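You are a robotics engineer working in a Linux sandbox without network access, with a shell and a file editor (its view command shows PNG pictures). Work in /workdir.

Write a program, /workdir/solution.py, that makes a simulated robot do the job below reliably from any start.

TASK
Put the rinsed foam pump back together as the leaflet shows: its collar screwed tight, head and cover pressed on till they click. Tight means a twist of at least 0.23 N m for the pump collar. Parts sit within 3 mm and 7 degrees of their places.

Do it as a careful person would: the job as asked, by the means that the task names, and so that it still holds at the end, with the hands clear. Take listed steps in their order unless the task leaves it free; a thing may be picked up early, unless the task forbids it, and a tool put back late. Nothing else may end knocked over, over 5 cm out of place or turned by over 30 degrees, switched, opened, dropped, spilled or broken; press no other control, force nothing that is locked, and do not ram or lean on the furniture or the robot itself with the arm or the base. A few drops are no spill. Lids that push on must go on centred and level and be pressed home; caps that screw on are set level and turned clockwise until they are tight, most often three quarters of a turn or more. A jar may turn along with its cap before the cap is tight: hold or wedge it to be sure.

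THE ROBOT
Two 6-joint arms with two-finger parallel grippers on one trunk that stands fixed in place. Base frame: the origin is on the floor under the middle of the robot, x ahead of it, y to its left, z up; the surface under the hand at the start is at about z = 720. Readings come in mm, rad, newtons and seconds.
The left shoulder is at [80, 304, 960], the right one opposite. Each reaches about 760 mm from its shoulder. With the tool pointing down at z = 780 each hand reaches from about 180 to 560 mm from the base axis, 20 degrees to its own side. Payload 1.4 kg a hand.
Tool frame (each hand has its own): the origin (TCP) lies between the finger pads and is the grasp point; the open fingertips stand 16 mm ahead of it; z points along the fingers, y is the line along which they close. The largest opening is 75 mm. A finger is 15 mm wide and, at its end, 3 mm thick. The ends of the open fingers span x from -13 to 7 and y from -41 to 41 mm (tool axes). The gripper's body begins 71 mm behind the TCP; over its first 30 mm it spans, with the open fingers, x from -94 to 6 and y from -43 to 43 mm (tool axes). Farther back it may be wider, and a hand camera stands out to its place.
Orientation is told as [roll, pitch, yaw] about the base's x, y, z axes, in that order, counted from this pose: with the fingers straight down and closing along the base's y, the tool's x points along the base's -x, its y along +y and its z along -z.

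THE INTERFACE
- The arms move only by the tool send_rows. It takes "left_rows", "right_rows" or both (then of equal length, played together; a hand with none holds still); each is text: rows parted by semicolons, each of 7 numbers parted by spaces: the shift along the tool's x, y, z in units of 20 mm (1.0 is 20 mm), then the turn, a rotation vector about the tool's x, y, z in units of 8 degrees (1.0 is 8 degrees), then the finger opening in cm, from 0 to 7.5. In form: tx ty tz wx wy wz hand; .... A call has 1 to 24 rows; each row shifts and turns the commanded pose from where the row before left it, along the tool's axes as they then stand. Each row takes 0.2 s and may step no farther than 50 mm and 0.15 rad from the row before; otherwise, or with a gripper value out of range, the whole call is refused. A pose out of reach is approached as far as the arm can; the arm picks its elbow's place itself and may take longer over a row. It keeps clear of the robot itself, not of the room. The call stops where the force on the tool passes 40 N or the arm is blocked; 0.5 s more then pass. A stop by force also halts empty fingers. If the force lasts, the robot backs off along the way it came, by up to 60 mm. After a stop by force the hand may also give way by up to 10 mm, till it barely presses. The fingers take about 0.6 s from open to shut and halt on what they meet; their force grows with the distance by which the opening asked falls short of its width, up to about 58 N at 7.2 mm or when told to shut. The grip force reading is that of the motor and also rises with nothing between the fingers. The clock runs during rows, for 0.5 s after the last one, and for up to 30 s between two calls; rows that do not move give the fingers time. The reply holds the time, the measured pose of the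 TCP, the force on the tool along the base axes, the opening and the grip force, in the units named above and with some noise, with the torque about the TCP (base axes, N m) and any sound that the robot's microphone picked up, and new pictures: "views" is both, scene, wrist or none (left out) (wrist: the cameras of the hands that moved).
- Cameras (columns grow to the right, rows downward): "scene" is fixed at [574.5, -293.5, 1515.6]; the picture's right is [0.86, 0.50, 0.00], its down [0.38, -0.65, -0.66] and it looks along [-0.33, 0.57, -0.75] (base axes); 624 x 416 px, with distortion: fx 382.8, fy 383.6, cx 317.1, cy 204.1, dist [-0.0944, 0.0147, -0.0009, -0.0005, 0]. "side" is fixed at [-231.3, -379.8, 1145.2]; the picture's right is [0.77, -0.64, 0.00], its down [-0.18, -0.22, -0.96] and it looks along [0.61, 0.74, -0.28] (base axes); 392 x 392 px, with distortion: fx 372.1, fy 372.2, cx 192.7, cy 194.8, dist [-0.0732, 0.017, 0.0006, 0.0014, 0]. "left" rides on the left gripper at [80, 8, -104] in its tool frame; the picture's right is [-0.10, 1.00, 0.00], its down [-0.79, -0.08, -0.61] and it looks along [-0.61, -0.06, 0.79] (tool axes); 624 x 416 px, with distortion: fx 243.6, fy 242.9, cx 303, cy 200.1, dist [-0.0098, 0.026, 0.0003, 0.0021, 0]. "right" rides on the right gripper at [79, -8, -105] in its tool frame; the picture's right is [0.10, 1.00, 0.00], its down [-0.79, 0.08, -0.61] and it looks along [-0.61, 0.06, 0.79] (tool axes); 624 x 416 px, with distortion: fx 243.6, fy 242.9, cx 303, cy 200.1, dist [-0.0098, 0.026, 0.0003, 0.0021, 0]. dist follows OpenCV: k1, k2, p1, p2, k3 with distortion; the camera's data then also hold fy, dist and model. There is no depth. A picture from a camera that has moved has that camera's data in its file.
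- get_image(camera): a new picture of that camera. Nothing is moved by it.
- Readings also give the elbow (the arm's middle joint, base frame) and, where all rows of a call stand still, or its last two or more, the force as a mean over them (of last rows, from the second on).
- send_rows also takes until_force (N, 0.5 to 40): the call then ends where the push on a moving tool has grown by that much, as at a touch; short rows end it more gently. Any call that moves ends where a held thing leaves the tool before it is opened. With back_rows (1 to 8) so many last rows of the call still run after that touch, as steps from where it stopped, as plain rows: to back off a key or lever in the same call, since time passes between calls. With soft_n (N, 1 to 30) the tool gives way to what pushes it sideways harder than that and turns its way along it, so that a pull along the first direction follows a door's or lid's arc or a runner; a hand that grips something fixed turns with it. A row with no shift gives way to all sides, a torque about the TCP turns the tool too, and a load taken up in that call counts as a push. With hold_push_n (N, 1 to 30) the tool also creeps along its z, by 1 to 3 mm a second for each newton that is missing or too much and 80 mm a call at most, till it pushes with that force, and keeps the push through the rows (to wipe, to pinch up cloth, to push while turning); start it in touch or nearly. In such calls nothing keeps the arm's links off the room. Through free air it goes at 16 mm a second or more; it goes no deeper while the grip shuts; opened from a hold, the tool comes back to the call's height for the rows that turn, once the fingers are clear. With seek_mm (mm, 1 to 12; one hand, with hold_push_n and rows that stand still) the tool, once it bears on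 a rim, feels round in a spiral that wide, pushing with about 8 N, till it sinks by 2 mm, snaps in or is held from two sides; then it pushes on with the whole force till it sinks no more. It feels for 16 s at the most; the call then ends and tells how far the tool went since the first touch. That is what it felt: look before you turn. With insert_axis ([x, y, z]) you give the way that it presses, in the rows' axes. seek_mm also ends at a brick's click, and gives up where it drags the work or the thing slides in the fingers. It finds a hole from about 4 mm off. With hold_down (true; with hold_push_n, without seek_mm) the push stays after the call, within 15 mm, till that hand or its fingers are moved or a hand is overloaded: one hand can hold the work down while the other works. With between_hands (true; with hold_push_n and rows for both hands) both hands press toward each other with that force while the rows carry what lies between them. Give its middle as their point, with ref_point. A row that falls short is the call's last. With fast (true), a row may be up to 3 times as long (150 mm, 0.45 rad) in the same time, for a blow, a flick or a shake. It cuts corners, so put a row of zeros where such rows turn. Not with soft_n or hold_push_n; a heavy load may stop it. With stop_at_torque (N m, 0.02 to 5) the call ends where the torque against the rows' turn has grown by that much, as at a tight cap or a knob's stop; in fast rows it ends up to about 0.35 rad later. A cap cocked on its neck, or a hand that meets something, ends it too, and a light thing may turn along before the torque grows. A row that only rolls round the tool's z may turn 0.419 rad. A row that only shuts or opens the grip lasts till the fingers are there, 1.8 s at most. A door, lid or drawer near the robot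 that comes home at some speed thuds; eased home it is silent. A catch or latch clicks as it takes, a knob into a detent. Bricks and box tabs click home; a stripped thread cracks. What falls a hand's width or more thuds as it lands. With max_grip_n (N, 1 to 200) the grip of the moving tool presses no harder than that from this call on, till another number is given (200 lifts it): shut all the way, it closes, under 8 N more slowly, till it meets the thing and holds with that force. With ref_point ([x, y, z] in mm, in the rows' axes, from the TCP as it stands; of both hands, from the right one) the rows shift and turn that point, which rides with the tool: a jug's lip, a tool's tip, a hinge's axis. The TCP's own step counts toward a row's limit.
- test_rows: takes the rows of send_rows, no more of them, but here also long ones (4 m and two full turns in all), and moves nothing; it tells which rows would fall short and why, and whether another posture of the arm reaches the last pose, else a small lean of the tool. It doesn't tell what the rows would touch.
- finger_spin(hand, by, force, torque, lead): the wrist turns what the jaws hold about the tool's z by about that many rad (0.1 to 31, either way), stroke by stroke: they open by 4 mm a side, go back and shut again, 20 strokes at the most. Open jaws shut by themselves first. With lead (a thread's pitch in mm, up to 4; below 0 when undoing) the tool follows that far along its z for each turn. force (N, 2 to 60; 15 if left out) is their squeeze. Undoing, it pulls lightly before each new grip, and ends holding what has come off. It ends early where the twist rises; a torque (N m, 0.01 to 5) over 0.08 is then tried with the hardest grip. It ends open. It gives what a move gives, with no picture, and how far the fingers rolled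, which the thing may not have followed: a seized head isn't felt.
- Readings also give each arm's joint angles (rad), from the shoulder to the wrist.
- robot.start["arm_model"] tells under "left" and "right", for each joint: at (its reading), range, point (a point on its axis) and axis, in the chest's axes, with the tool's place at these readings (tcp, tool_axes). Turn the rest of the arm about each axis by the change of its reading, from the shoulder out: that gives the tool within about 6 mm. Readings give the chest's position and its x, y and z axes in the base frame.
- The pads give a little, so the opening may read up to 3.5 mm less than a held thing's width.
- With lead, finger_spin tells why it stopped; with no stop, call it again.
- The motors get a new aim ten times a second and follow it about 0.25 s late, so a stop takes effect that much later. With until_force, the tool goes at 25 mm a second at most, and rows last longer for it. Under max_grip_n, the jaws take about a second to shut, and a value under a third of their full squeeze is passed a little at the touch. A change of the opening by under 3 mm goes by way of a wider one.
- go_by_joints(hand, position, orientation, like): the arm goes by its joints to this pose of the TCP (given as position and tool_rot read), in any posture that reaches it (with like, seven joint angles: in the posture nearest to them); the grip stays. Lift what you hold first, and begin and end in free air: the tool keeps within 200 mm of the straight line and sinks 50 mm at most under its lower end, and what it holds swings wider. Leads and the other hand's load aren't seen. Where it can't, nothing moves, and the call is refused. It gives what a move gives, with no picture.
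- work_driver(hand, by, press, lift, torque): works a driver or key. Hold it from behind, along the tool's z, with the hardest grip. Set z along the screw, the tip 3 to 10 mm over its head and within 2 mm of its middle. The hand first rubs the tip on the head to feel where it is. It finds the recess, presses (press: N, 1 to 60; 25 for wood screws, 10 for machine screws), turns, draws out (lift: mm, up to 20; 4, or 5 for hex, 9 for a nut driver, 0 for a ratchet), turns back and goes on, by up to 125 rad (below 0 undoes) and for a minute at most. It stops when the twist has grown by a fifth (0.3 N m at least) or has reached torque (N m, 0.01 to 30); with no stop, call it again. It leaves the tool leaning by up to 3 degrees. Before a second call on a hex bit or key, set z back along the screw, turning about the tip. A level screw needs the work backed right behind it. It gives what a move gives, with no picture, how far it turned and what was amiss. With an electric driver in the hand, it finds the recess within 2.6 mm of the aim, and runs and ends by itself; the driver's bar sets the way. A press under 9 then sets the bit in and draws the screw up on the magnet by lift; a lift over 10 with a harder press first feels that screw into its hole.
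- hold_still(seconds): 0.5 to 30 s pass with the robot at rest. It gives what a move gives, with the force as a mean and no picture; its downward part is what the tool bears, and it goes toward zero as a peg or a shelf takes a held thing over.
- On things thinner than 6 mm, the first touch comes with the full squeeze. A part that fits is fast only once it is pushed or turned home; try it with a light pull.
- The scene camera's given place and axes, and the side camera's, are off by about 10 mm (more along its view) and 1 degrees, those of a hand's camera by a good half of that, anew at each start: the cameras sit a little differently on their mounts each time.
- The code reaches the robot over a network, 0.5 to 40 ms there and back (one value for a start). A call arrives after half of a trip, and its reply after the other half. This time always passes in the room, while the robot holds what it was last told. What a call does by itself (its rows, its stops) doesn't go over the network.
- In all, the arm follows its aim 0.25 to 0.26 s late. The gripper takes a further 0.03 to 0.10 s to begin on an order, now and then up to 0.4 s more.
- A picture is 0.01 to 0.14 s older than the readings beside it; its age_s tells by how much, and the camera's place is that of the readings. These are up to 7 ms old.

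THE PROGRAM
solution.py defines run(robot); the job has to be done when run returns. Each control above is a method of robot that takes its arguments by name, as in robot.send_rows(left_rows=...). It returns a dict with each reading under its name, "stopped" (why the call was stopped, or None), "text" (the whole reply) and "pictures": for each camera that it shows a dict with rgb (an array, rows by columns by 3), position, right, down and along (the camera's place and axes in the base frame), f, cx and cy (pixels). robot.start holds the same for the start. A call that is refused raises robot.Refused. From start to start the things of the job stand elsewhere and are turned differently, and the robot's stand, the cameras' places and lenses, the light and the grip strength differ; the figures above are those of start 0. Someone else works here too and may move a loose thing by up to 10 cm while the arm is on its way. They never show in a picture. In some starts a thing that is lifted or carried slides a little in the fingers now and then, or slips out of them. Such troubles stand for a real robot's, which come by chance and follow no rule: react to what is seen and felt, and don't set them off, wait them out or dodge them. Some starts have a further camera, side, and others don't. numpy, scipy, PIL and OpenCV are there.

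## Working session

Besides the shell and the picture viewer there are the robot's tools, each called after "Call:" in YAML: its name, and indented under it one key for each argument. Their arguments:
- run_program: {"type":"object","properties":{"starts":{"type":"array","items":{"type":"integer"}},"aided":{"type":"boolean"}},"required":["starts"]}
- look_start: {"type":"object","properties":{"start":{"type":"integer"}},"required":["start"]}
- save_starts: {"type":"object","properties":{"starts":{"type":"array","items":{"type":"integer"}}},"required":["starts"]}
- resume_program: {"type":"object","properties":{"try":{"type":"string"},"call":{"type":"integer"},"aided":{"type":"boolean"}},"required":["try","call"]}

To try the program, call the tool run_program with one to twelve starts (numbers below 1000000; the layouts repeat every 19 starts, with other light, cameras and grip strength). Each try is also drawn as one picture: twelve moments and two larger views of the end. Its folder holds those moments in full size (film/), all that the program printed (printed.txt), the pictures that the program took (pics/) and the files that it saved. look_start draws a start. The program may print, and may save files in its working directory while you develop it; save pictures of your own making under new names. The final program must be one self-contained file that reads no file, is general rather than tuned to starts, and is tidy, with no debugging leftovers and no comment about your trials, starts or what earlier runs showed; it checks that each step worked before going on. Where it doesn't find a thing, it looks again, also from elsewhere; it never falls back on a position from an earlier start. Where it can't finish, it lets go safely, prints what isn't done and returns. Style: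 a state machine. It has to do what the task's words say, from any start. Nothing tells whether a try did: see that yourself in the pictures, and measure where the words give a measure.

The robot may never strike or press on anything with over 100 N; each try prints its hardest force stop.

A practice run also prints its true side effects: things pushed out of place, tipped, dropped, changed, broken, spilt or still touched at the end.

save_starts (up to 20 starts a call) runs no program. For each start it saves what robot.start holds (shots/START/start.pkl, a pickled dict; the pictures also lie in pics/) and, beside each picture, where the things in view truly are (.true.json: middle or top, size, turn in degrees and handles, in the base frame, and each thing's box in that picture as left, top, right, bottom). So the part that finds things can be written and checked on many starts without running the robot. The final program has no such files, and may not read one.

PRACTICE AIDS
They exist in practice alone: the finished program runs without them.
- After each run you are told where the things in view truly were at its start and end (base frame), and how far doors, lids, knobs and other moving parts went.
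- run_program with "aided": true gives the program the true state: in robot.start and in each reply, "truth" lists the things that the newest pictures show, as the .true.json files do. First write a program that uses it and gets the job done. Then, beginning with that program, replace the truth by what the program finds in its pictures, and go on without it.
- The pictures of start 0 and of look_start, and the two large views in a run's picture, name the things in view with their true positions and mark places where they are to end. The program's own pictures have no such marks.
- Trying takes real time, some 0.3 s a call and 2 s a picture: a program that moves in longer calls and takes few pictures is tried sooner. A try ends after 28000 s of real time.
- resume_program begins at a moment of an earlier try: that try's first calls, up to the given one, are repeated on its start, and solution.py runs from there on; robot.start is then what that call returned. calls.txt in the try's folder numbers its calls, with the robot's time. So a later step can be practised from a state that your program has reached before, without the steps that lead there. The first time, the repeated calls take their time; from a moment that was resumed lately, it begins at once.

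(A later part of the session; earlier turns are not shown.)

```bash
cd /workdir; cat dev/src/7_job.py
```

```text
# ---------------------------------------------------------------- the job

# Survey poses: x, y, z, heading, lean and roll.
SURVEY = {
    "right": [(280, 20, 940, 0.2, 0, 0), (330, 30, 950, 0.9, 0.15, 0.3), (380, 130, 990, 1.1, 0.8, 0),
              (350, -50, 940, 1.9, 0, 0), (420, -50, 940, 0.4, 0.2, 0), (300, -120, 950, 0.7, 0.3, -0.3),
              (260, -100, 940, 0.1, -0.2, 0)],
    "left": [(290, 340, 950, 0, 0, 0), (400, 330, 930, 0.3, 0.1, 0), (420, 200, 930, -0.3, 0.15, 0),
             (330, 200, 930, 0.9, 0, 0), (240, 300, 930, -0.1, -0.25, 0.3), (350, 200, 930, -1.7, 0, 0),
             (400, 130, 980, -0.5, 0.6, 0), (340, 40, 950, -0.9, 0.2, -0.3), (260, 120, 930, -0.2, -0.2, 0)]}


@dataclass
class Joint:
    """How a part goes onto the pump. Heights are those of its foot over the table.

    Each gate is a height at which it can catch on a rim, the height over its foot at which it would,
    and how closely it has to be centred there.
    """
    receiver: Kind
    hover: float
    gates: tuple
    snaps: bool = False


JOINTS = {BARREL: Joint(BOTTLE, 140, ((36, 82, 0.8),)),
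          SPRING: Joint(BARREL, 146, ((126, 0, 2.0),)),
          PIN: Joint(BARREL, 146, ((126, 0, 2.0), (98, 0, 0.8))),
          PISTON: Joint(BARREL, 146, ((126, 0, 0.45),)),
          COLLAR: Joint(PISTON, 172, ((147.7, 0, 2.0), (127.2, 20.5, 0.45))),
          MESH: Joint(PISTON, 166, ((147.7, 0, 0.45),)),
          HEAD: Joint(MESH, 176, ((158, 0, 0.45),), snaps=True),
          COVER: Joint(COLLAR, 184, ((166.4, 0, 1.5), (130, 0, 0.45)), snaps=True)}
ON_THREAD, THREAD = 112.0, 9.5
TIGHT, PRESS = 0.45, 13.0
MOST_SETBACKS = 40


class Job:
    """The state machine: each state is a method that returns the next one."""

    def __init__(self, robot):
        self.link = Link(robot)
        self.room = Room(np.array(robot.start["chest position"], float))
        self.arms = [Arm(self.link, self.room, name) for name in ("left", "right")]
        self.arms[0].other, self.arms[1].other = self.arms[::-1]
        self.views = [View(robot.start["pictures"][arm.name], arm) for arm in self.arms]
        self.pump, self.on_bottle, self.last_seen = [], [BOTTLE], {}
        self.surveyed = self.run_down = self.tight = self.cocked = False
        self.hand, self.goal, self.nozzle, self.hold = self.arms[0], None, None, None
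        self.setbacks, self.presses, self.height_error = 0, 0, 0.0

    def run(self):
        state = self.survey
        while state:
            try:
                state = state()
            except Setback as setback:
                print(f"setback: {setback}")
                self.setbacks += 1
                state = self.recover if self.setbacks < MOST_SETBACKS else self.give_up

    @property
    def kind(self):
        """The part whose turn it is."""
        return next((kind for kind in SEAT if kind not in self.pump), None)

    @property
    def carrier(self):
        return next((arm for arm in self.arms if arm.load), None)

    @property
    def spot(self):
        """Where the pump stands, or last stood."""
        return (self.room.parts[BOTTLE].middle if BOTTLE in self.room.parts else self.last_seen[BOTTLE])[:2]

    def level(self, kind):
        """How high a part's foot should be over the table for now."""
        return ON_THREAD if kind is COLLAR and not self.run_down else SEAT[kind]

    def put_pump(self, xy):
        for kind in self.pump:
            self.room.parts[kind] = standing(kind, xy, self.level(kind))

    def over_pump(self, body):
        return bool(self.pump) and norm(body.middle[:2] - self.spot) < 30 and body.middle[2] > TABLE + 60

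    def choose(self):
        """Decides on the next step of the leaflet."""
        if self.carrier and len(self.carrier.load) > 1:
            return self.lower_pump
        if self.pump and BOTTLE not in self.room.parts:
            return self.find_pump
        if self.carrier:
            return self.put_down if self.goal else self.insert
        if COLLAR in self.pump and not self.tight:
            return self.lift_pump if self.run_down else self.screw
        kind = self.kind
        if kind is None:
            return self.finish
        body = self.room.parts.get(kind) or self.hunt(kind)
        if kind is BOTTLE and body.upright and self.stands_well(body):
            return self.start_pump
        if not body.upright:
            seen, _ = self.study(body)
            if seen is None:
                self.lose(kind, "is not where it seemed to be")
            self.room.parts[kind] = seen
        return self.fetch

    # ------------------------------------------------------------ finding things

    def survey(self):
        """Looks over the table, calibrates the arms by what they saw, and maps the room."""
        views = self.views[:2]
        for arm in self.arms:
            arm.grip(0)
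        for arm in self.arms[::-1]:
            arm.other.park()
            for *place, heading, lean, roll in SURVEY[arm.name]:
                arm.travel(np.array(place) + 8 * self.setbacks * UP, facing(heading + 0.1 * self.setbacks, lean, roll))
                views += self.link.look(arm)
        bearings = agreeing([bearing(view, body) for view in views for body in coloured_parts(view)], 45)
        if len({kind for _, kind, _, _ in bearings} | {PIN}) < 3 or all(b[1] is not PIN for b in bearings):
            raise Setback("too few parts were seen")
        room = self.room
        room.parts = {kind: as_laid_out(kind, xy) for kind, xy in adjust(self.arms, bearings).items()}
        for view in views:
            view.place(np.zeros(3))
        room.blocks.update(holder=find_holder(views, room.parts[PIN]), leaflet=find_leaflet(views), wall=find_wall(views),
                           housings=find_housings(views, min(body.middle[1] for body in room.parts.values())))
        for kind in (BOTTLE, BARREL, COLLAR, PISTON, MESH, HEAD, COVER, SPRING):
            if kind not in room.parts and (body := search(views, room, kind, WORK_AREA)):
                room.parts[kind] = body
        self.views, self.surveyed = views, True
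        return self.choose

    def look_at(self, target, kind, earlier=(), rises=(0.7, 1.0), distances=(190, 240)):
        """A picture of a place where a part may be, from another side than the earlier ones."""
        if kind is BOTTLE:
            rises, distances = (0.95, 1.2), (300, 350)
        options = []
        for arm in (arm for arm in self.arms if not arm.load):
            merits, tcps, rots, sights = viewpoints(arm, target, rises, distances, (kind,))
            for view in earlier:
                if view.shows(target) and norm(target - view.eye) < distances[-1] + 90:
                    merits = merits - 3 * np.maximum(sights @ unit(target - view.eye) - 0.5, 0)
            if len(merits):
                best = merits.argmax()
                options.append((merits[best] - 0.3 * (arm is not self.hand), arm, tcps[best], rots[best]))
        if not options:
            return []
        _, arm, tcp, rot = max(options, key=lambda option: option[0])
        self.make_way(arm)
        arm.travel(tcp, rot)
        return self.link.look(arm)

    def make_way(self, arm):
        self.hand = arm
        arm.other.park()

    def study(self, body):
        """Looks at a part closely from two sides and finds it anew in those pictures."""
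        views = []
        for _ in range(2):
            views += self.look_at(np.r_[body.middle[:2], max(body.middle[2], TABLE + 12)], body.kind, views)
        seen = search(views, self.room, body.kind, around(body.middle, 40 + body.kind.height / 2))
        trace("study", views, body, seen)
        return seen, views

    def hunt(self, kind):
        """Looks for a part where it is likeliest and has been looked for least, till it is found."""
        (x0, y0), (x1, y1) = WORK_AREA
        places = grid(np.arange(x0 + 10, x1, 20), np.arange(y0 + 10, y1, 20), [TABLE + 14])
        places = places[self.room.distance(places, ("table",)) > 3]
        near = self.last_seen.get(kind)
        hope = np.ones(len(places)) if near is None else 0.03 + np.exp(-(norm(places[:, :2] - near[:2]) / 110) ** 2)
        views, counted = [], self.views if near is None else []
        for _ in range(16):
            for view in counted:
                seen = view.shows(places) & (norm(places - view.eye) < 380) & self.room.in_sight(view.eye, places)
                hope[seen] *= 0.3
            target = places[((cdist(places, places) < 50) @ hope * hope).argmax()]
            counted = self.look_at(target, kind, views)
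            views += counted
            hope[norm(places - target) < 30] *= 0.5
            body = search(views, self.room, kind, around(target, 170)) if counted else None
            trace("hunt", views, kind, target, body)
            if body:
                body, counted = self.study(body)
                views += counted
                if body:
                    self.room.parts[kind] = body
                    return body
        self.setbacks += MOST_SETBACKS // 4
        raise Setback(f"the {kind.name} is nowhere to be seen")

    def lose(self, kind, why):
        self.last_seen[kind], self.nozzle = self.room.parts.pop(kind).middle, None
        raise Setback(f"the {kind.name} {why}")

    def find_pump(self):
        """Looks for the pump. If it has fallen over, only what the collar holds is still on it."""
        for kind in self.pump:
            self.room.parts.pop(kind, None)
        bottle = self.hunt(BOTTLE)
        if bottle.upright:
            self.put_pump(bottle.middle)
            return self.choose
        self.on_bottle, self.pump = self.pump if self.run_down else [BOTTLE], []
        return self.set_aside if self.carrier else self.choose

    def outside(self):
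        """The parts of the pump that can be seen from outside."""
        hidden = [SPRING, PIN] + [BARREL] * (COLLAR in self.pump) + [PISTON, MESH] * (HEAD in self.pump)
        return [self.room.parts[kind] for kind in self.pump if kind not in hidden]

    def sight_pump(self, arm):
        """Finds the pump anew in a picture of the hand that is over it."""
        view, = self.link.look(arm)
        pump = self.outside()
        (moved,), (merit,) = likeliest([sightings(view, pump, pump, 18)], [(1,)], [(8, 8, 2)])
        trace("seen", view, pump[-1].moved(moved), pump[-1], merit)
        if merit < 0.6:
            self.lose(BOTTLE, "is not where it was")
        self.put_pump(self.spot + moved[:2])

    def compare(self, arm, extra, spread, reach):
        """The pump's outside and one more body, measured by both cameras, at the places that this arm reckons with.

        The pump may be reach mm off, and the other body by about spread (in x, y, z and rad). Unless
        the arm holds that body, it is taken to sit on the pump.
        """
        views = own, side = self.link.look(arm, arm.other)
        side.place(arm.other.offset)
        side.mask()
        pump, tied = [body for body in self.outside() if body.kind is not extra.kind], not arm.load
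        sighted = [sightings(view, group, pump + [extra], reach + 5) for view in views for group in (pump, [extra])]
        (moved, slid, off), merits = likeliest(
            sighted, [(1, 0, 0), (tied, 1, 0), (1, 0, -1), (tied, 1, -1)],
            [(reach / 2, reach / 2, 3), np.maximum(spread[:3], 1.5), [reach / 2] * 3])
        trace("merits", merits, moved, slid, off)
        if merits[0] + merits[2] < 0.5:
            self.lose(BOTTLE, "is not where it was")
        lift = moved[2] * UP
        for view, shift in ((own, -lift), (side, side.shift + off - lift)):
            view.place(shift)
            view.mask()
        bodies = [replace(body, middle=body.middle + moved - lift) for body in pump]
        bodies += [replace(extra, middle=extra.middle + tied * moved + slid - lift)]
        bodies = fit(views, bodies, [(1, 1, 0.5, 0.003)] * len(pump) + [spread], views, (3, 2, 1.5, 1.5))
        bodies = {body.kind: body.moved(-own.shift) for body in bodies}
        trace("compare", own, side, bodies)
        arm.other.offset = side.shift - own.shift
        self.put_pump(np.mean([bodies[body.kind].middle[:2] for body in pump], 0))
        self.height_error = own.shift[2]
        return bodies

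    def inspect(self, kind):
        """A part of the pump as it is seen to sit, and how far that is over its seat."""
        arm, mouth = self.hand, np.r_[self.spot, TABLE + SEAT[kind] + kind.height / 2]
        tcp, rot = arm.other.pose()
        sight = (mouth - tcp - rot @ arm.other.eye) @ rot @ arm.other.eye_axes
        if norm(sight) > 290 or unit(sight)[2] < 0.7 or arm.other.gap < 70:
            tcp, rot = arm.pose()
            _, watch = plan_watch(arm, mouth, np.zeros(1), tcp[None, None], rot[None])
            arm.other.grip(75)
            arm.other.travel(*watch)
        seen = self.compare(arm, standing(kind, self.spot, self.level(kind)), (1, 1, 3, 0.03), 12)[kind]
        seen.middle = seen.middle + self.height_error * UP
        trace("check", seen)
        return seen, seen.at(0)[2] - TABLE - SEAT[kind]

    # ------------------------------------------------------------ fetching a part

    def stands_well(self, bottle):
        xy = bottle.middle[:2]
        return (spot_merit(self.room, BOTTLE, xy[None])[0] > min(next(free_spots(self.room, BOTTLE, 1))[0] - 0.8, 0.5)
                and len(stroke_range(self.arms[0], xy)) > 35)

    def start_pump(self):
        self.pump = list(self.on_bottle)
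        self.put_pump(self.spot)
        return self.choose

    def fetch(self):
        """Picks the next part in a grip that leads to its seat or, failing that, to a better place."""
        kind = self.kind
        body, merit, grip, seat, rise = self.room.parts[kind], -np.inf, None, None, 60
        if kind is not BOTTLE:
            seat, rise = standing(kind, self.spot, SEAT[kind]), JOINTS[kind].hover - SEAT[kind]
            merit, grip, _ = best_grip(self.arms, body, [kind.pinch], [(0, seat)], rise, self.nozzle)
        self.goal = None
        if merit < 1.5:
            pinches = kind.pinches[kind is BOTTLE and self.run_down:]
            _, other, self.goal = best_grip(self.arms, body, pinches, waysides(self.arms, body, seat, rise), 60, self.nozzle)
            grip = other or grip
        if grip is None:
            self.lose(kind, "cannot be gripped where it seems to be")
        trace("grip", grip, self.goal)
        self.pick(grip)
        return self.choose

    def pick(self, grip):
        arm, kind, planned = grip.arm, grip.body.kind, grip.body.middle
        self.make_way(arm)
        arm.grip(grip.opening)
        arm.travel(grip.tcp - APPROACH * grip.rot[:, 2], grip.rot)
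        for back, reach in ((14, 16), (0, 7)):
            view, = self.link.look(arm)
            seen = refine([view], best_shift([view], grip.body, grid(span(reach, 1), span(reach, 1), [0])))
            trace("pick", view, seen, grip.body)
            if seen.score < 0.3:
< truncated lines 314-383 >
...able."""
        arm, goal = self.carrier, self.goal
        merits, tcps, rots = placings(arm, arm.load[0], arm.gap, goal, 60)
        if merits.max() == -np.inf:
            self.setbacks += 1
            return self.set_aside if self.setbacks < MOST_SETBACKS else self.give_up
        tcp, rot = tcps[merits.argmax()], rots[merits.argmax()]
        self.make_way(arm)
        arm.travel(tcp + 50 * UP, rot)
        arm.line(tcp + 16 * UP, rot, step=10)
        self.lower(arm, tcp, rot, 3, 14)
        self.room.parts[goal.kind] = replace(goal, middle=np.r_[arm.held()[0].middle[:2], goal.middle[2]])
        self.release(arm)
        view, = self.link.look(arm)
        seen = refine([view], best_shift([view], self.room.parts[goal.kind], grid(span(8, 1), span(8, 1), [0])))
        trace("seen", view, seen, goal)
        if seen.score < 0.3:
            self.lose(goal.kind, "did not stay as it was put")
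        self.room.parts[goal.kind] = seen
        return self.start_pump if goal.kind is BOTTLE and goal.upright else self.choose

    # ------------------------------------------------------------ putting it together

    def aim(self, arm, reach):
        """Measures the held part against the pump. Gives the point of the table under the receiving
        mouth, and the tool axes that hold the part upright."""
        kind = arm.load[0].kind
        bodies = self.compare(arm, arm.held()[0], (2.5, 2.5, 2.5, 0.04), reach)
        held, receiver = bodies[kind], bodies[JOINTS[kind].receiver]
        trace("aim", held, receiver, bodies)
        if held.score < 0.25:
            raise Setback(f"the {kind.name} is not seen in the fingers")
        arm.take([held])
        top = receiver.kind.height
        return receiver.at(top) - (SEAT[receiver.kind] + top) * UP, swing_onto(held.axis, UP) @ arm.pose()[1]

    @staticmethod
    def carry(arm, origin, rot, level):
        """Brings the held part's foot to level over origin."""
        tcp = origin + level * UP - rot @ arm.load[0].at(0)
        if not arm.line(tcp, rot, step=8, until_force=12):
            raise Setback(f"the {arm.load[0].kind.name} met something")
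        arm.settle(tcp, rot, 1.5)

    @staticmethod
    def steer(arm, origin, gate, floor):
        """Edges the held part down to floor, passing the gate only when centred. False where it catches."""
        level, tip, within = gate
        tries = stalls = 0
        while stalls < 4:
            miss = origin + (level + tip) * UP - arm.held()[0].at(tip)
            if miss[2] > level - floor:
                return True
            sink = 1.8
            if miss[2] < -0.2 and norm(miss[:2]) > within and tries < 8:
                sink, tries = np.clip(-miss[2] - 1.2, -0.5, sink), tries + (miss[2] > -2.5)
            before = arm.pose()[0][2]
            arm.nudge(np.r_[0.8 * miss[:2], -sink])
            stalls = stalls + 1 if sink > 1.5 and before - arm.pose()[0][2] < 0.7 else max(stalls - 1, 0)
            trace("steer", miss, sink, arm.read("ft_force")[2])
            if arm.read("ft_force")[2] > 9:
                break
        return False

    def insert(self):
        """Centres the held part on the pump and lowers it in."""
        arm = self.hand = self.carrier
        kind, joint, seat = self.kind, JOINTS[self.kind], self.level(self.kind)
        mouth = np.r_[self.spot, TABLE + SEAT[joint.receiver] + joint.receiver.height]
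        (last, rot), watch = plan_insertion(arm, standing(kind, self.spot, seat), joint.hover - seat, mouth)
        foot = (last + rot @ arm.load[0].at(0))[2] - TABLE
        if not self.over_pump(arm.held()[0]):
            arm.other.park()
        arm.travel(last + (joint.hover - foot) * UP, rot)
        arm.other.grip(75)
        arm.other.travel(*watch)
        origin, rot = self.aim(arm, 13)
        if angle_between(arm.held()[0].axis, UP) > 0.08 or kind is BARREL:
            self.carry(arm, origin, rot, joint.hover - 8)
            origin, rot = self.aim(arm, 6)
        for gate in joint.gates:
            if gate[0] < foot:
                break
            for attempt in range(8):
                self.carry(arm, origin, rot, gate[0] + 5)
                if attempt or gate[0] + gate[1] > 110:
                    origin, rot = self.aim(arm, 4)
                probe = 0.7 * about(2, 2.4 * attempt)[:, 0] * (attempt > 1)
                if self.steer(arm, origin + probe, gate, max(gate[0] - 2.5, foot)):
                    break
                trace("caught")
            else:
                raise Setback(f"the {kind.name} does not go in")
        self.link.snaps = self.presses = 0
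        if foot > seat + 3:
            self.carry(arm, origin, rot, foot + 4)
            self.steer(arm, origin, (foot + 1, 0, 0.5), foot + 1)
        else:
            tcp = origin + seat * UP - rot @ arm.load[0].at(0)
            self.lower(arm, tcp, rot, *((PRESS, 16) if joint.snaps else (5, 2)))
        self.room.parts[kind] = standing(kind, self.spot, seat)
        self.release(arm)
        arm.error[11] += 0.7 * self.height_error
        return self.check

    def check(self):
        """Sees whether the part just let go sits as it should."""
        kind = self.kind
        self.room.parts[kind] = standing(kind, self.spot, self.level(kind))
        seen, high = self.inspect(kind)
        if kind in (SPRING, PIN):
            views = self.look_at(np.r_[self.spot, TABLE + 126], BARREL, rises=(1.45,), distances=(160, 190))
            trace("seen", views[0], self.room.parts[kind], self.room.parts[kind])
        elif seen.score < 0.25:
            self.lose(kind, "is not on the pump")
        elif JOINTS[kind].snaps and (high > 2 or not self.link.snaps) and self.presses < 3:
            return self.press
        elif high > 2 + self.level(kind) - SEAT[kind] or angle_between(seen.axis, UP) > 0.09:
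            self.room.parts[kind] = seen
            raise Setback(f"the {kind.name} is not seated")
        self.pump.append(kind)
        self.put_pump(self.spot)
        for arm in self.arms:
            arm.barred = []
        return self.choose

    def press(self):
        """Pushes the head or the cover home with the shut fingertips."""
        arm, kind = self.arms[0], self.kind
        self.presses += 1
        self.make_way(arm)
        rot = facing(np.median(stroke_range(arm, self.spot)))
        top = TABLE + SEAT[kind] + kind.height + FINGERTIP
        arm.grip(75)
        arm.travel(np.r_[self.spot, top + 25], rot)
        self.sight_pump(arm)
        arm.grip(0, 20)
        arm.line(np.r_[self.spot, top + 16], rot, step=5)
        self.lower(arm, np.r_[self.spot, top], rot, PRESS + 2 * self.presses, 18)
        arm.line(np.r_[self.spot, top + 25], rot, step=10)
        arm.grip(75)
        return self.check

    # ------------------------------------------------------------ the collar

    def grip_collar(self, arm, yaw, squeeze, lean=0.0):
        tcp, rot = collar_poses(self.spot, yaw, 0, lean)
        arm.grip(72)
        arm.travel(tcp - 40 * rot[:, 2], rot)
        self.sight_pump(arm)
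        tcp, rot = collar_poses(self.spot, yaw, 0, lean)
        if not arm.line(tcp, rot, step=8, until_force=12):
            raise Setback("a finger met the pump")
        arm.settle(tcp, rot)
        self.pinch_round(arm, COLLAR, squeeze)

    @staticmethod
    def pinch_round(arm, kind, squeeze):
        arm.grip(0, squeeze)
        trace("gap", arm.gap, 2 * kind.radius)
        if abs(arm.gap - 2 * kind.radius) > 4:
            raise Setback(f"the {kind.name} is not between the fingers")

    def spin(self, angle, push):
        """Turns the collar, clockwise for an angle over 0, stroke by stroke with the pump pressed on the table."""
        arm = self.arms[0]
        self.make_way(arm)
        left = abs(angle)
        while left > 0:
            yaws = stroke_range(arm, self.spot)[::int(np.sign(angle))][:6 + int(left / 0.07)]
            if len(yaws) < 6:
                raise Setback("there is no room to turn the collar")
            self.grip_collar(arm, yaws[0], COLLAR.squeeze)
            for part in np.array_split(yaws[2::2], max(1, len(yaws) // 14)):
                tcp = arm.pose()[0]
                tcps = np.linspace(tcp, np.r_[self.spot, tcp[2]], len(part) + 1)[1:]
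                arm.play(*forward(arm.base, arm.solve(tcps, facing(part)))[:2], hold_push_n=push)
                trace("spun", arm.pose()[0] - np.r_[self.spot, TABLE], arm.read("ft_force"), arm.read("ft_torque")[2])
            self.put_pump(arm.pose()[0])
            self.release(arm, 40)
            left -= abs(yaws[0] - yaws[-1])

    def screw(self):
        """Runs the collar down its thread while the bottle stands on the table."""
        self.spin(THREAD + 1.5, 8)
        self.run_down = True
        self.put_pump(self.spot)
        self.cocked = self.inspect(COLLAR)[1] > 2.2
        return self.unscrew if self.cocked else self.choose

    def unscrew(self):
        """Turns a collar that has gone on askew off its thread, to be set on afresh."""
        self.spin(-THREAD, 2)
        self.run_down = self.cocked = self.tight = False
        self.put_pump(self.spot)
        self.pump.remove(COLLAR)
        raise Setback("the collar went on askew")

    def lift_pump(self):
        """Lifts the pump by its collar, to where the other hand has room to hold the bottle."""
        arm = self.arms[0]
        self.make_way(arm)
        _, self.hold = _, hold = plan_hold(arm, self.spot)
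        if hold is None:
            raise Setback("there is no room to hold the bottle")
        self.grip_collar(arm, hold.first_yaw, 58, hold.lean)
        self.last_seen[BOTTLE] = self.room.parts[BOTTLE].middle
        arm.take([self.room.parts.pop(kind) for kind in self.pump[::-1]])
        hold.down = tcp, rot = arm.pose()
        arm.line(tcp + hold.lift * UP, rot, step=12)
        arm.travel(*collar_poses(hold.xy, hold.yaw, hold.lift, hold.lean))
        return self.hold_bottle

    def hold_bottle(self):
        arm, hold = self.carrier, self.hold
        holder, pump = arm.other, [body for body in arm.held() if body.kind in (COLLAR, BOTTLE)]
        holder.grip(75)
        holder.travel(pump[-1].at(HOLD_HEIGHT) - HOLD_APPROACH * hold.rot[:, 2], hold.rot)
        view, = self.link.look(holder)
        (moved,), (merit,) = likeliest([sightings(view, pump, pump, 18)], [(1,)], [(6, 6, 6)])
        trace("hold", view, pump[-1].moved(moved), pump[-1], merit)
        if merit < 0.3:
            raise Setback("the bottle is not seen under the hand")
        tcp = pump[-1].at(HOLD_HEIGHT) + moved - 4 * hold.rot[:, 2]
        if not holder.line(tcp, hold.rot, step=8, until_force=12):
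            raise Setback("a finger met the bottle")
        holder.settle(tcp, hold.rot)
        self.pinch_round(holder, BOTTLE, 50)
        return self.tighten

    def tighten(self):
        """Twists the collar against the held bottle till both hands feel that it is tight."""
        arm = self.carrier
        holder = arm.other
        for _ in range(8):
            rest, turned = arm.read("ft_torque")[2] - holder.read("ft_torque")[2], 0.0
            while turned < HOLD_TURN and not self.tight:
                arm.twist(-0.03)
                turned += 0.03
                twist = (arm.read("ft_torque")[2] - holder.read("ft_torque")[2] - rest) / 2
                trace("twist", twist, arm, holder)
                self.tight = twist > TIGHT
            if self.tight:
                arm.twist(0.1)
                return self.lower_pump
            arm.grip(62)
            for _ in range(4):
                arm.twist(turned / 4)
            self.pinch_round(arm, COLLAR, 58)
        raise Setback("the collar does not get tight")

    def lower_pump(self):
        """Lets go of the bottle and stands the pump back on the table."""
        arm = self.hand = self.carrier
        holder, (down, _) = arm.other, self.hold.down
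        arm.grip(0, 58)
        holder.grip(75)
        tcp, rot = holder.pose()
        if norm((tcp - arm.held()[-1].middle)[:2]) < HOLD_APPROACH - 10:
            holder.line(tcp - HOLD_APPROACH * rot[:, 2], rot, step=10)
        holder.park()
        rot = swing_onto(arm.held()[-1].axis, UP) @ arm.pose()[1]
        arm.travel(down + 45 * UP, rot)
        arm.line(down + 16 * UP, rot, step=10)
        self.lower(arm, down, rot, 3, 14)
        self.put_pump(arm.held()[0].middle)
        self.release(arm)
        if self.tight and self.inspect(COLLAR)[1] > 2.2:
            return self.unscrew
        return self.choose

    # ------------------------------------------------------------ the end, and mishaps

    def recover(self):
        """Notes what has been dropped and draws the hands clear of whatever they were at."""
        arm = self.carrier
        if arm and len(arm.load) > 1 and arm.holds():
            return self.lower_pump
        fallen = arm.held()[-1] if arm and not arm.holds() else None
        if fallen:
            self.last_seen[fallen.kind], arm.load = fallen.middle, []
        for arm in self.arms:
            tcp, rot = arm.pose()
            free = arm.clearance(np.array([arm.joints(), arm.solve(tcp - 45 * rot[:, 2], rot)]))
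            if arm.load:
                self.lift(arm)
            elif (arm is self.hand and tcp[2] < TABLE + 190 or free[0] < 15) and free[1] > min(free[0], 0):
                arm.grip(arm.gap + 14)
                arm.line(tcp - 45 * rot[:, 2], rot, step=8)
        if fallen and fallen.kind is self.kind and BOTTLE in self.room.parts and self.over_pump(fallen):
            return self.check
        return self.choose if self.surveyed else self.survey

    def finish(self):
        for arm in self.arms:
            arm.park()
        print("The pump is assembled.")

    def give_up(self):
        """Sets down what is held, if that can be done, and says what is left."""
        try:
            if self.carrier and self.carrier.holds():
                (self.lower_pump if len(self.carrier.load) > 1 else self.set_aside())()
            for arm in self.arms:
                arm.park()
        except Setback as setback:
            print(f"setback: {setback}")
        left = [f"the {kind.name} is not fitted" for kind in SEAT if kind not in self.pump]
        print("Not done:", "; ".join(left + ["the collar is not tight"] * (not self.tight)) or "the hands are not parked")


def centred(body, height):
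    """A part in tool axes once the fingers have closed on it: it lies in their middle plane."""
    pinch = body.at(height) * [1, 0, 1]
    axis = unit(body.axis * [1, 0, 1])
    return Body(body.kind, pinch - axis * (height - body.kind.height / 2), axis)


def find_nozzle(view, head):
    ways = about(2, circle(36))[:, :, 0]
    dark = sum(sample(view.channel(HEAD.tint, 0.7), view.project(head.at(h) + 18 * ways)) for h in (24, 27))
    return ways[np.argmax(dark + np.roll(dark, 1) + np.roll(dark, -1))]


def trace(*what):
    pass


def run(robot):
    Job(robot).run()
```

```bash
cd /workdir; sed -n 305,390p dev/src/7_job.py; cat dev/devrun.py
```

```text
        arm, kind, planned = grip.arm, grip.body.kind, grip.body.middle
        self.make_way(arm)
        arm.grip(grip.opening)
        arm.travel(grip.tcp - APPROACH * grip.rot[:, 2], grip.rot)
        for back, reach in ((14, 16), (0, 7)):
            view, = self.link.look(arm)
            seen = refine([view], best_shift([view], grip.body, grid(span(reach, 1), span(reach, 1), [0])))
            trace("pick", view, seen, grip.body)
            if seen.score < 0.3:
                self.lose(kind, "is not where it was")
            self.room.parts[kind] = seen
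            if kind is HEAD and seen.upright and back:
                self.nozzle = find_nozzle(view, seen)
                trace("nozzle", self.nozzle)
                if abs(self.nozzle @ grip.rot[:, 1]) > 0.7:
                    raise Setback("the head's nozzle would be between the fingers")
            if norm(seen.middle - planned) > 14:
                raise Setback(f"the {kind.name} has moved")
            grip = grip.on(seen)
            tcp = grip.tcp - back * grip.rot[:, 2]
            if not arm.line(tcp, grip.rot, step=8, until_force=12):
                raise Setback(f"a finger met something at the {kind.name}")
            arm.settle(tcp, grip.rot, 0.7)
        out = np.zeros(3) if self.over_pump(seen) else way_out(self.room, seen)
        arm.grip(0, kind.squeeze)
        trace("gap", arm.gap, grip.width)
        if not (max(grip.width - 4.5, 1) < arm.gap < grip.width + 5):
            arm.grip(grip.opening)
            self.lose(kind, "is not between the fingers")
        arm.take([self.room.parts.pop(kind)])
        arm.load, self.nozzle = [centred(arm.load[0], grip.pinch)], None
        if out.any():
            arm.line(arm.pose()[0] + out, grip.rot, step=6)
        self.lift(arm, 50)

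    def lift(self, arm, least=0):
        """Raises what a hand holds off the table or out of the pump."""
        (tcp, rot), body = arm.pose(), arm.held()[0]
        wanted = JOINTS[body.kind].hover if body.kind in JOINTS and self.over_pump(body) else 45
        rise = max(least, TABLE + wanted - body.balls()[:, 2].min())
        if rise > 3:
            arm.line(tcp + rise * UP, rot, step=12)

    @staticmethod
    def lower(arm, tcp, rot, push, beyond):
        """Goes straight down to tcp and up to beyond mm farther, till it pushes with push newtons.

        The push is judged both by the force reading and by how far the soft arm falls short.
        """
        rest, short = arm.read("ft_force")[2], 0.0
        while (over := (arm.pose()[0] - tcp)[2]) > 0.7 - beyond and arm.read("ft_force")[2] - rest + 1.2 * short < 2 * push:
            goal = max(over - np.clip(over - 7, 3, 9), -beyond)
            arm.line(tcp + goal * UP, rot, step=5)
            short = max(short + (arm.pose()[0] - tcp)[2] - goal - 0.3, 0)
            trace("steer", np.r_[0, 0, tcp[2] - arm.pose()[0][2]] + [short, 0, 0], 0, arm.read("ft_force")[2] - rest)
        if short > 2:
            arm.nudge(short * UP)

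    @staticmethod
    def release(arm, back=45):
        """Opens the fingers and draws them clear."""
        arm.load = []
        arm.grip(arm.gap + (7 if arm.gap < 14 else 14))
        tcp, rot = arm.pose()
        away = unit(UP - rot[:, 2])
        arm.line(tcp + 14 * away, rot, step=5)
        arm.line(tcp + back * away, rot)

    def set_aside(self):
        """Chooses a place on the table for the held part."""
        arm = self.carrier
        kind = arm.load[0].kind
        goals = [body for _, xy in free_spots(self.room, kind, 3) for body in (*other_ways(kind, xy), standing(kind, xy))
                 if kind.stands or not body.upright]
        self.goal = max(goals, key=lambda goal: placings(arm, arm.load[0], arm.gap, goal, 60)[0].max() + 3 * goal.upright)
        return self.put_down

    def put_down(self):
        """Sets the held part on the table."""
        arm, goal = self.carrier, self.goal
        merits, tcps, rots = placings(arm, arm.load[0], arm.gap, goal, 60)
        if merits.max() == -np.inf:
            self.setbacks += 1
            return self.set_aside if self.setbacks < MOST_SETBACKS else self.give_up
        tcp, rot = tcps[merits.argmax()], rots[merits.argmax()]
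        self.make_way(arm)
"""Development wrapper: logs, overlays, truth."""
import os; os.environ['OMP_NUM_THREADS']=os.environ['OPENBLAS_NUM_THREADS']='1'
import re,time,pickle,traceback,resource,cv2,numpy as np; cv2.setNumThreads(1)
import pump; from pump import *
np.set_printoptions(suppress=True,linewidth=200,precision=1)
STD=re.compile(r'^(time_s|left_|right_|chest|stops so far|left joints|right joints|head pan)')
G={'n':0,'pics':0,'T':{},'job':None,'k':0,'args':None}
class Log:
    def __init__(s,robot): s.robot=robot; s.start=robot.start; s.Refused=robot.Refused
    def send_rows(s,**kw):
        r=s.robot.send_rows(**kw); G['n']+=1; G['pics']+=len(r.get('pictures') or {})
        if r.get('pictures') and 'truth' in r: G['T']={t['name'].split()[-1]:t for t in r['truth']}
        for l in r['text'].split('\n'):
            if l.strip() and not STD.match(l) and '.png' not in l and l!='taken': print('   [%d] %s'%(G['n'],l[:200]), *([a.joints().round(2).tolist() for a in G['job'].arms] if 'reach' in l else []))
        return r
def overlay(view,bodies,half=70,sc=4):
    im=(255*np.clip(view.rgb*0.55,0,1)**0.8).astype(np.uint8)[:,:,::-1].copy()
    b=bodies[-1]; c=view.project(b.middle if len(bodies)==1 or b.kind is not BARREL else (b.middle+bodies[0].at(118))/2); half=int(max(half,1.0*243*b.kind.height/norm(b.middle-view.eye))); half=min(half,150); sc=420/(2*half)
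    M=np.array([[sc,0,(half-c[0])*sc],[0,sc,(half-c[1])*sc]]); im=cv2.warpAffine(im,M,(420,420),flags=cv2.INTER_CUBIC)
    for b in bodies:
        p,_,o=view.edges_of(b,bodies); keep=view.shows(p)
        for u,oo in zip(view.project(p[keep]),o[keep]): cv2.circle(im,tuple(np.round((M@np.r_[u,1])*8).astype(int)),5,(0,0,255) if oo.any() else (0,255,0),-1,cv2.LINE_AA,3)
    return im
def save(tag,im):
    name='%03d_%s'%(G['k'],tag); cv2.imwrite('ov/%s.jpg'%name,im); return name
PB=lambda b:(b.kind.name,b.middle,b.axis,b.floor,b.score)
def dump(hand):
    os.makedirs('ov',exist_ok=True); G['k']+=1
    job=G['job']; r=dict(job.link.reply); r['pictures']={k:{**p,'rgb':cv2.imencode('.png',p['rgb'])[1]} for k,p in r['pictures'].items()}
    pickle.dump(dict(reply=r,arms=[(a.error,a.eye,a.eye_axes,[PB(b) for b in a.load]) for a in job.arms],blocks=job.room.blocks,parts=[PB(b) for b in job.room.parts.values()],pump=[k.name for k in job.pump],run_down=job.run_down,offsets=[a.offset for a in job.arms],T=G['T'],hand=hand,args=G['args'],call=G['n']),open('ov/%03d_.pkl'%G['k'],'wb'))
def tr(name):
    t=G['T'].get(name); return t and np.array(t['centre'])
def tinfo(b):
    t=G['T'].get(b.kind.name); return t and 'T%s %s'%(b.middle-t['centre'],t['tilt']) or ''
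def desc(b): return 'None' if b is None else '%s s%.2f tilt%.0f %s'%(b.middle,b.score,np.degrees(angle_between(b.axis,UP)),tinfo(b))
def trace(what,*a):
    job=G['job']
    if what!='steer' and G.get('steer'): print('    steer',' '.join(G.pop('steer')))
    if what in('pick','hold','seen'):
        view,seen,was=a[:3]; n=save(what+'_'+seen.kind.name,overlay(view,[seen])); pickle.dump((PB(seen),PB(was)),open('ov/%03d.was'%G['k'],'wb'))
        print('  %s %s d%s s%.2f tilt%.0f'%(n,view.arm.name[0],seen.middle-was.middle,a[3] if len(a)>3 else seen.score,np.degrees(angle_between(seen.axis,UP))),tinfo(seen))
    elif what=='merits': G['merits']='m'+'/'.join('%.1f'%m for m in a[0])
    elif what=='compare':
        own,side,bodies=a; bs=[b.moved(own.shift) for b in bodies.values()]; G['bodies']=bodies
        G['last']=save('cmp_'+bs[-1].kind.name,np.hstack([overlay(own,bs),overlay(side,bs)]))+' '+G['merits']
    elif what=='aim':
        held,rec,bodies=a; kind=held.kind; t,b=tr(kind.name),tr(rec.kind.name) if tr(rec.kind.name) is not None else tr('bottle'); o=rec.at(rec.kind.height)-(SEAT[rec.kind]+rec.kind.height)*UP
        print('  %s foot%.1f d%s tilt%.1f lift%.1f'%(G['last'],(held.at(0)-o)[2],(o-held.middle)[:2],np.degrees(angle_between(held.axis,UP)),job.height_error),' '.join('%s%.2f'%(k.name[:3],b.score) for k,b in bodies.items()),
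              'T foot%.0f d%s tilt%s'%(t[2]-720-kind.height/2,(b-t)[:2],G['T'][kind.name]['tilt']) if t is not None and b is not None else '')
    elif what=='check':
        body,=a; t=G['T'].get(body.kind.name)
        print('  %s CHECK %.1f tilt%.1f'%(G['last'],body.at(0)[2]-720-SEAT[body.kind],np.degrees(angle_between(body.axis,UP))),' '.join('%s%.2f'%(k.name[:3],b.score) for k,b in G['bodies'].items()),t and 'T %.1f tilt%s'%(t['centre'][2]-720-body.kind.height/2-SEAT[body.kind],t['tilt']) or '')
    elif what=='study': print('  %03d study(%d)'%(G['k'],len(a[0])),desc(a[2]))
    elif what=='hunt': print('  %03d hunt %s at'%(G['k'],a[1].name),a[2][:2],desc(a[3]),'T',tr(a[1].name))
    elif what=='grip': g=a[0]; print('  grip %s pinch%d play%d aside%d lean%.2f m%.1f'%(g.arm.name[0],g.pinch,g.play,g.aside,angle_between(-g.rot[:,2],g.body.axis),g.merit),a[1] and 'goal %s %s'%(a[1].middle,a[1].axis) or '')
    elif what=='steer': G.setdefault('steer',[]).append('%.1f/%.1f/%.0f'%(norm(a[0][:2]),-a[0][2],a[2]))
    elif what=='twist': G.setdefault('steer',[]).append('%.2f(%.2f,%.2f,%.0f)'%(a[0],a[1].read('ft_torque')[2],a[2].read('ft_torque')[2],np.degrees(a[1].read('tool_rot')[2])))
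    else: print(' ',what,*[np.round(x,2) if isinstance(x,(float,np.ndarray)) else x for x in a])
pump.trace=trace
def run(robot,most=10,hook=None):
    import sys; out=sys.stdout; sys.stdout=open('log.txt','w',buffering=1)
    t0=time.time(); job=G['job']=Job(Log(robot))
    for name in 'survey find_pump fetch set_aside put_down insert check screw unscrew lift_pump hold_bottle tighten lower_pump press recover finish give_up'.split():
        if hasattr(job,name):
            def wrap(f,name=name):
                def g():
                    trace_flush(); print('%s %s call%d real%.0f sim%.0f'%(name.upper(),job.kind and job.kind.name,G['n'],time.time()-t0,job.link.reply['time_s']),flush=True)
                    return f()
                return g
            setattr(job,name,wrap(getattr(job,name)))
    look,compare=job.link.look,job.compare
    def look2(*arms):
        v=look(*arms)
        if job.surveyed: dump(arms[0].name)
        G['args']=None; return v
    def compare2(arm,extra,*a,**k): G['args']=(PB(extra),a,k); return compare(arm,extra,*a,**k)
    job.link.look,job.compare=look2,compare2
    pump.MOST_SETBACKS=most
    if hook: hook(job)
    try: job.run()
    except Exception: print(traceback.format_exc())
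    print('END calls %d pics %d real %.0f cpu %.0f setbacks %d MB %d'%(G['n'],G['pics'],time.time()-t0,time.process_time(),job.setbacks,resource.getrusage(0).ru_maxrss/1000))
    sys.stdout.close(); sys.stdout=out; L=open('log.txt').read().split('\n'); print('\n'.join([l[:90] for l in L if l.startswith(('setback','END','Not done','The pump','Traceback'))][-5:]))
def trace_flush():
    if G.get('steer'): print('    steer',' '.join(G.pop('steer')))
```

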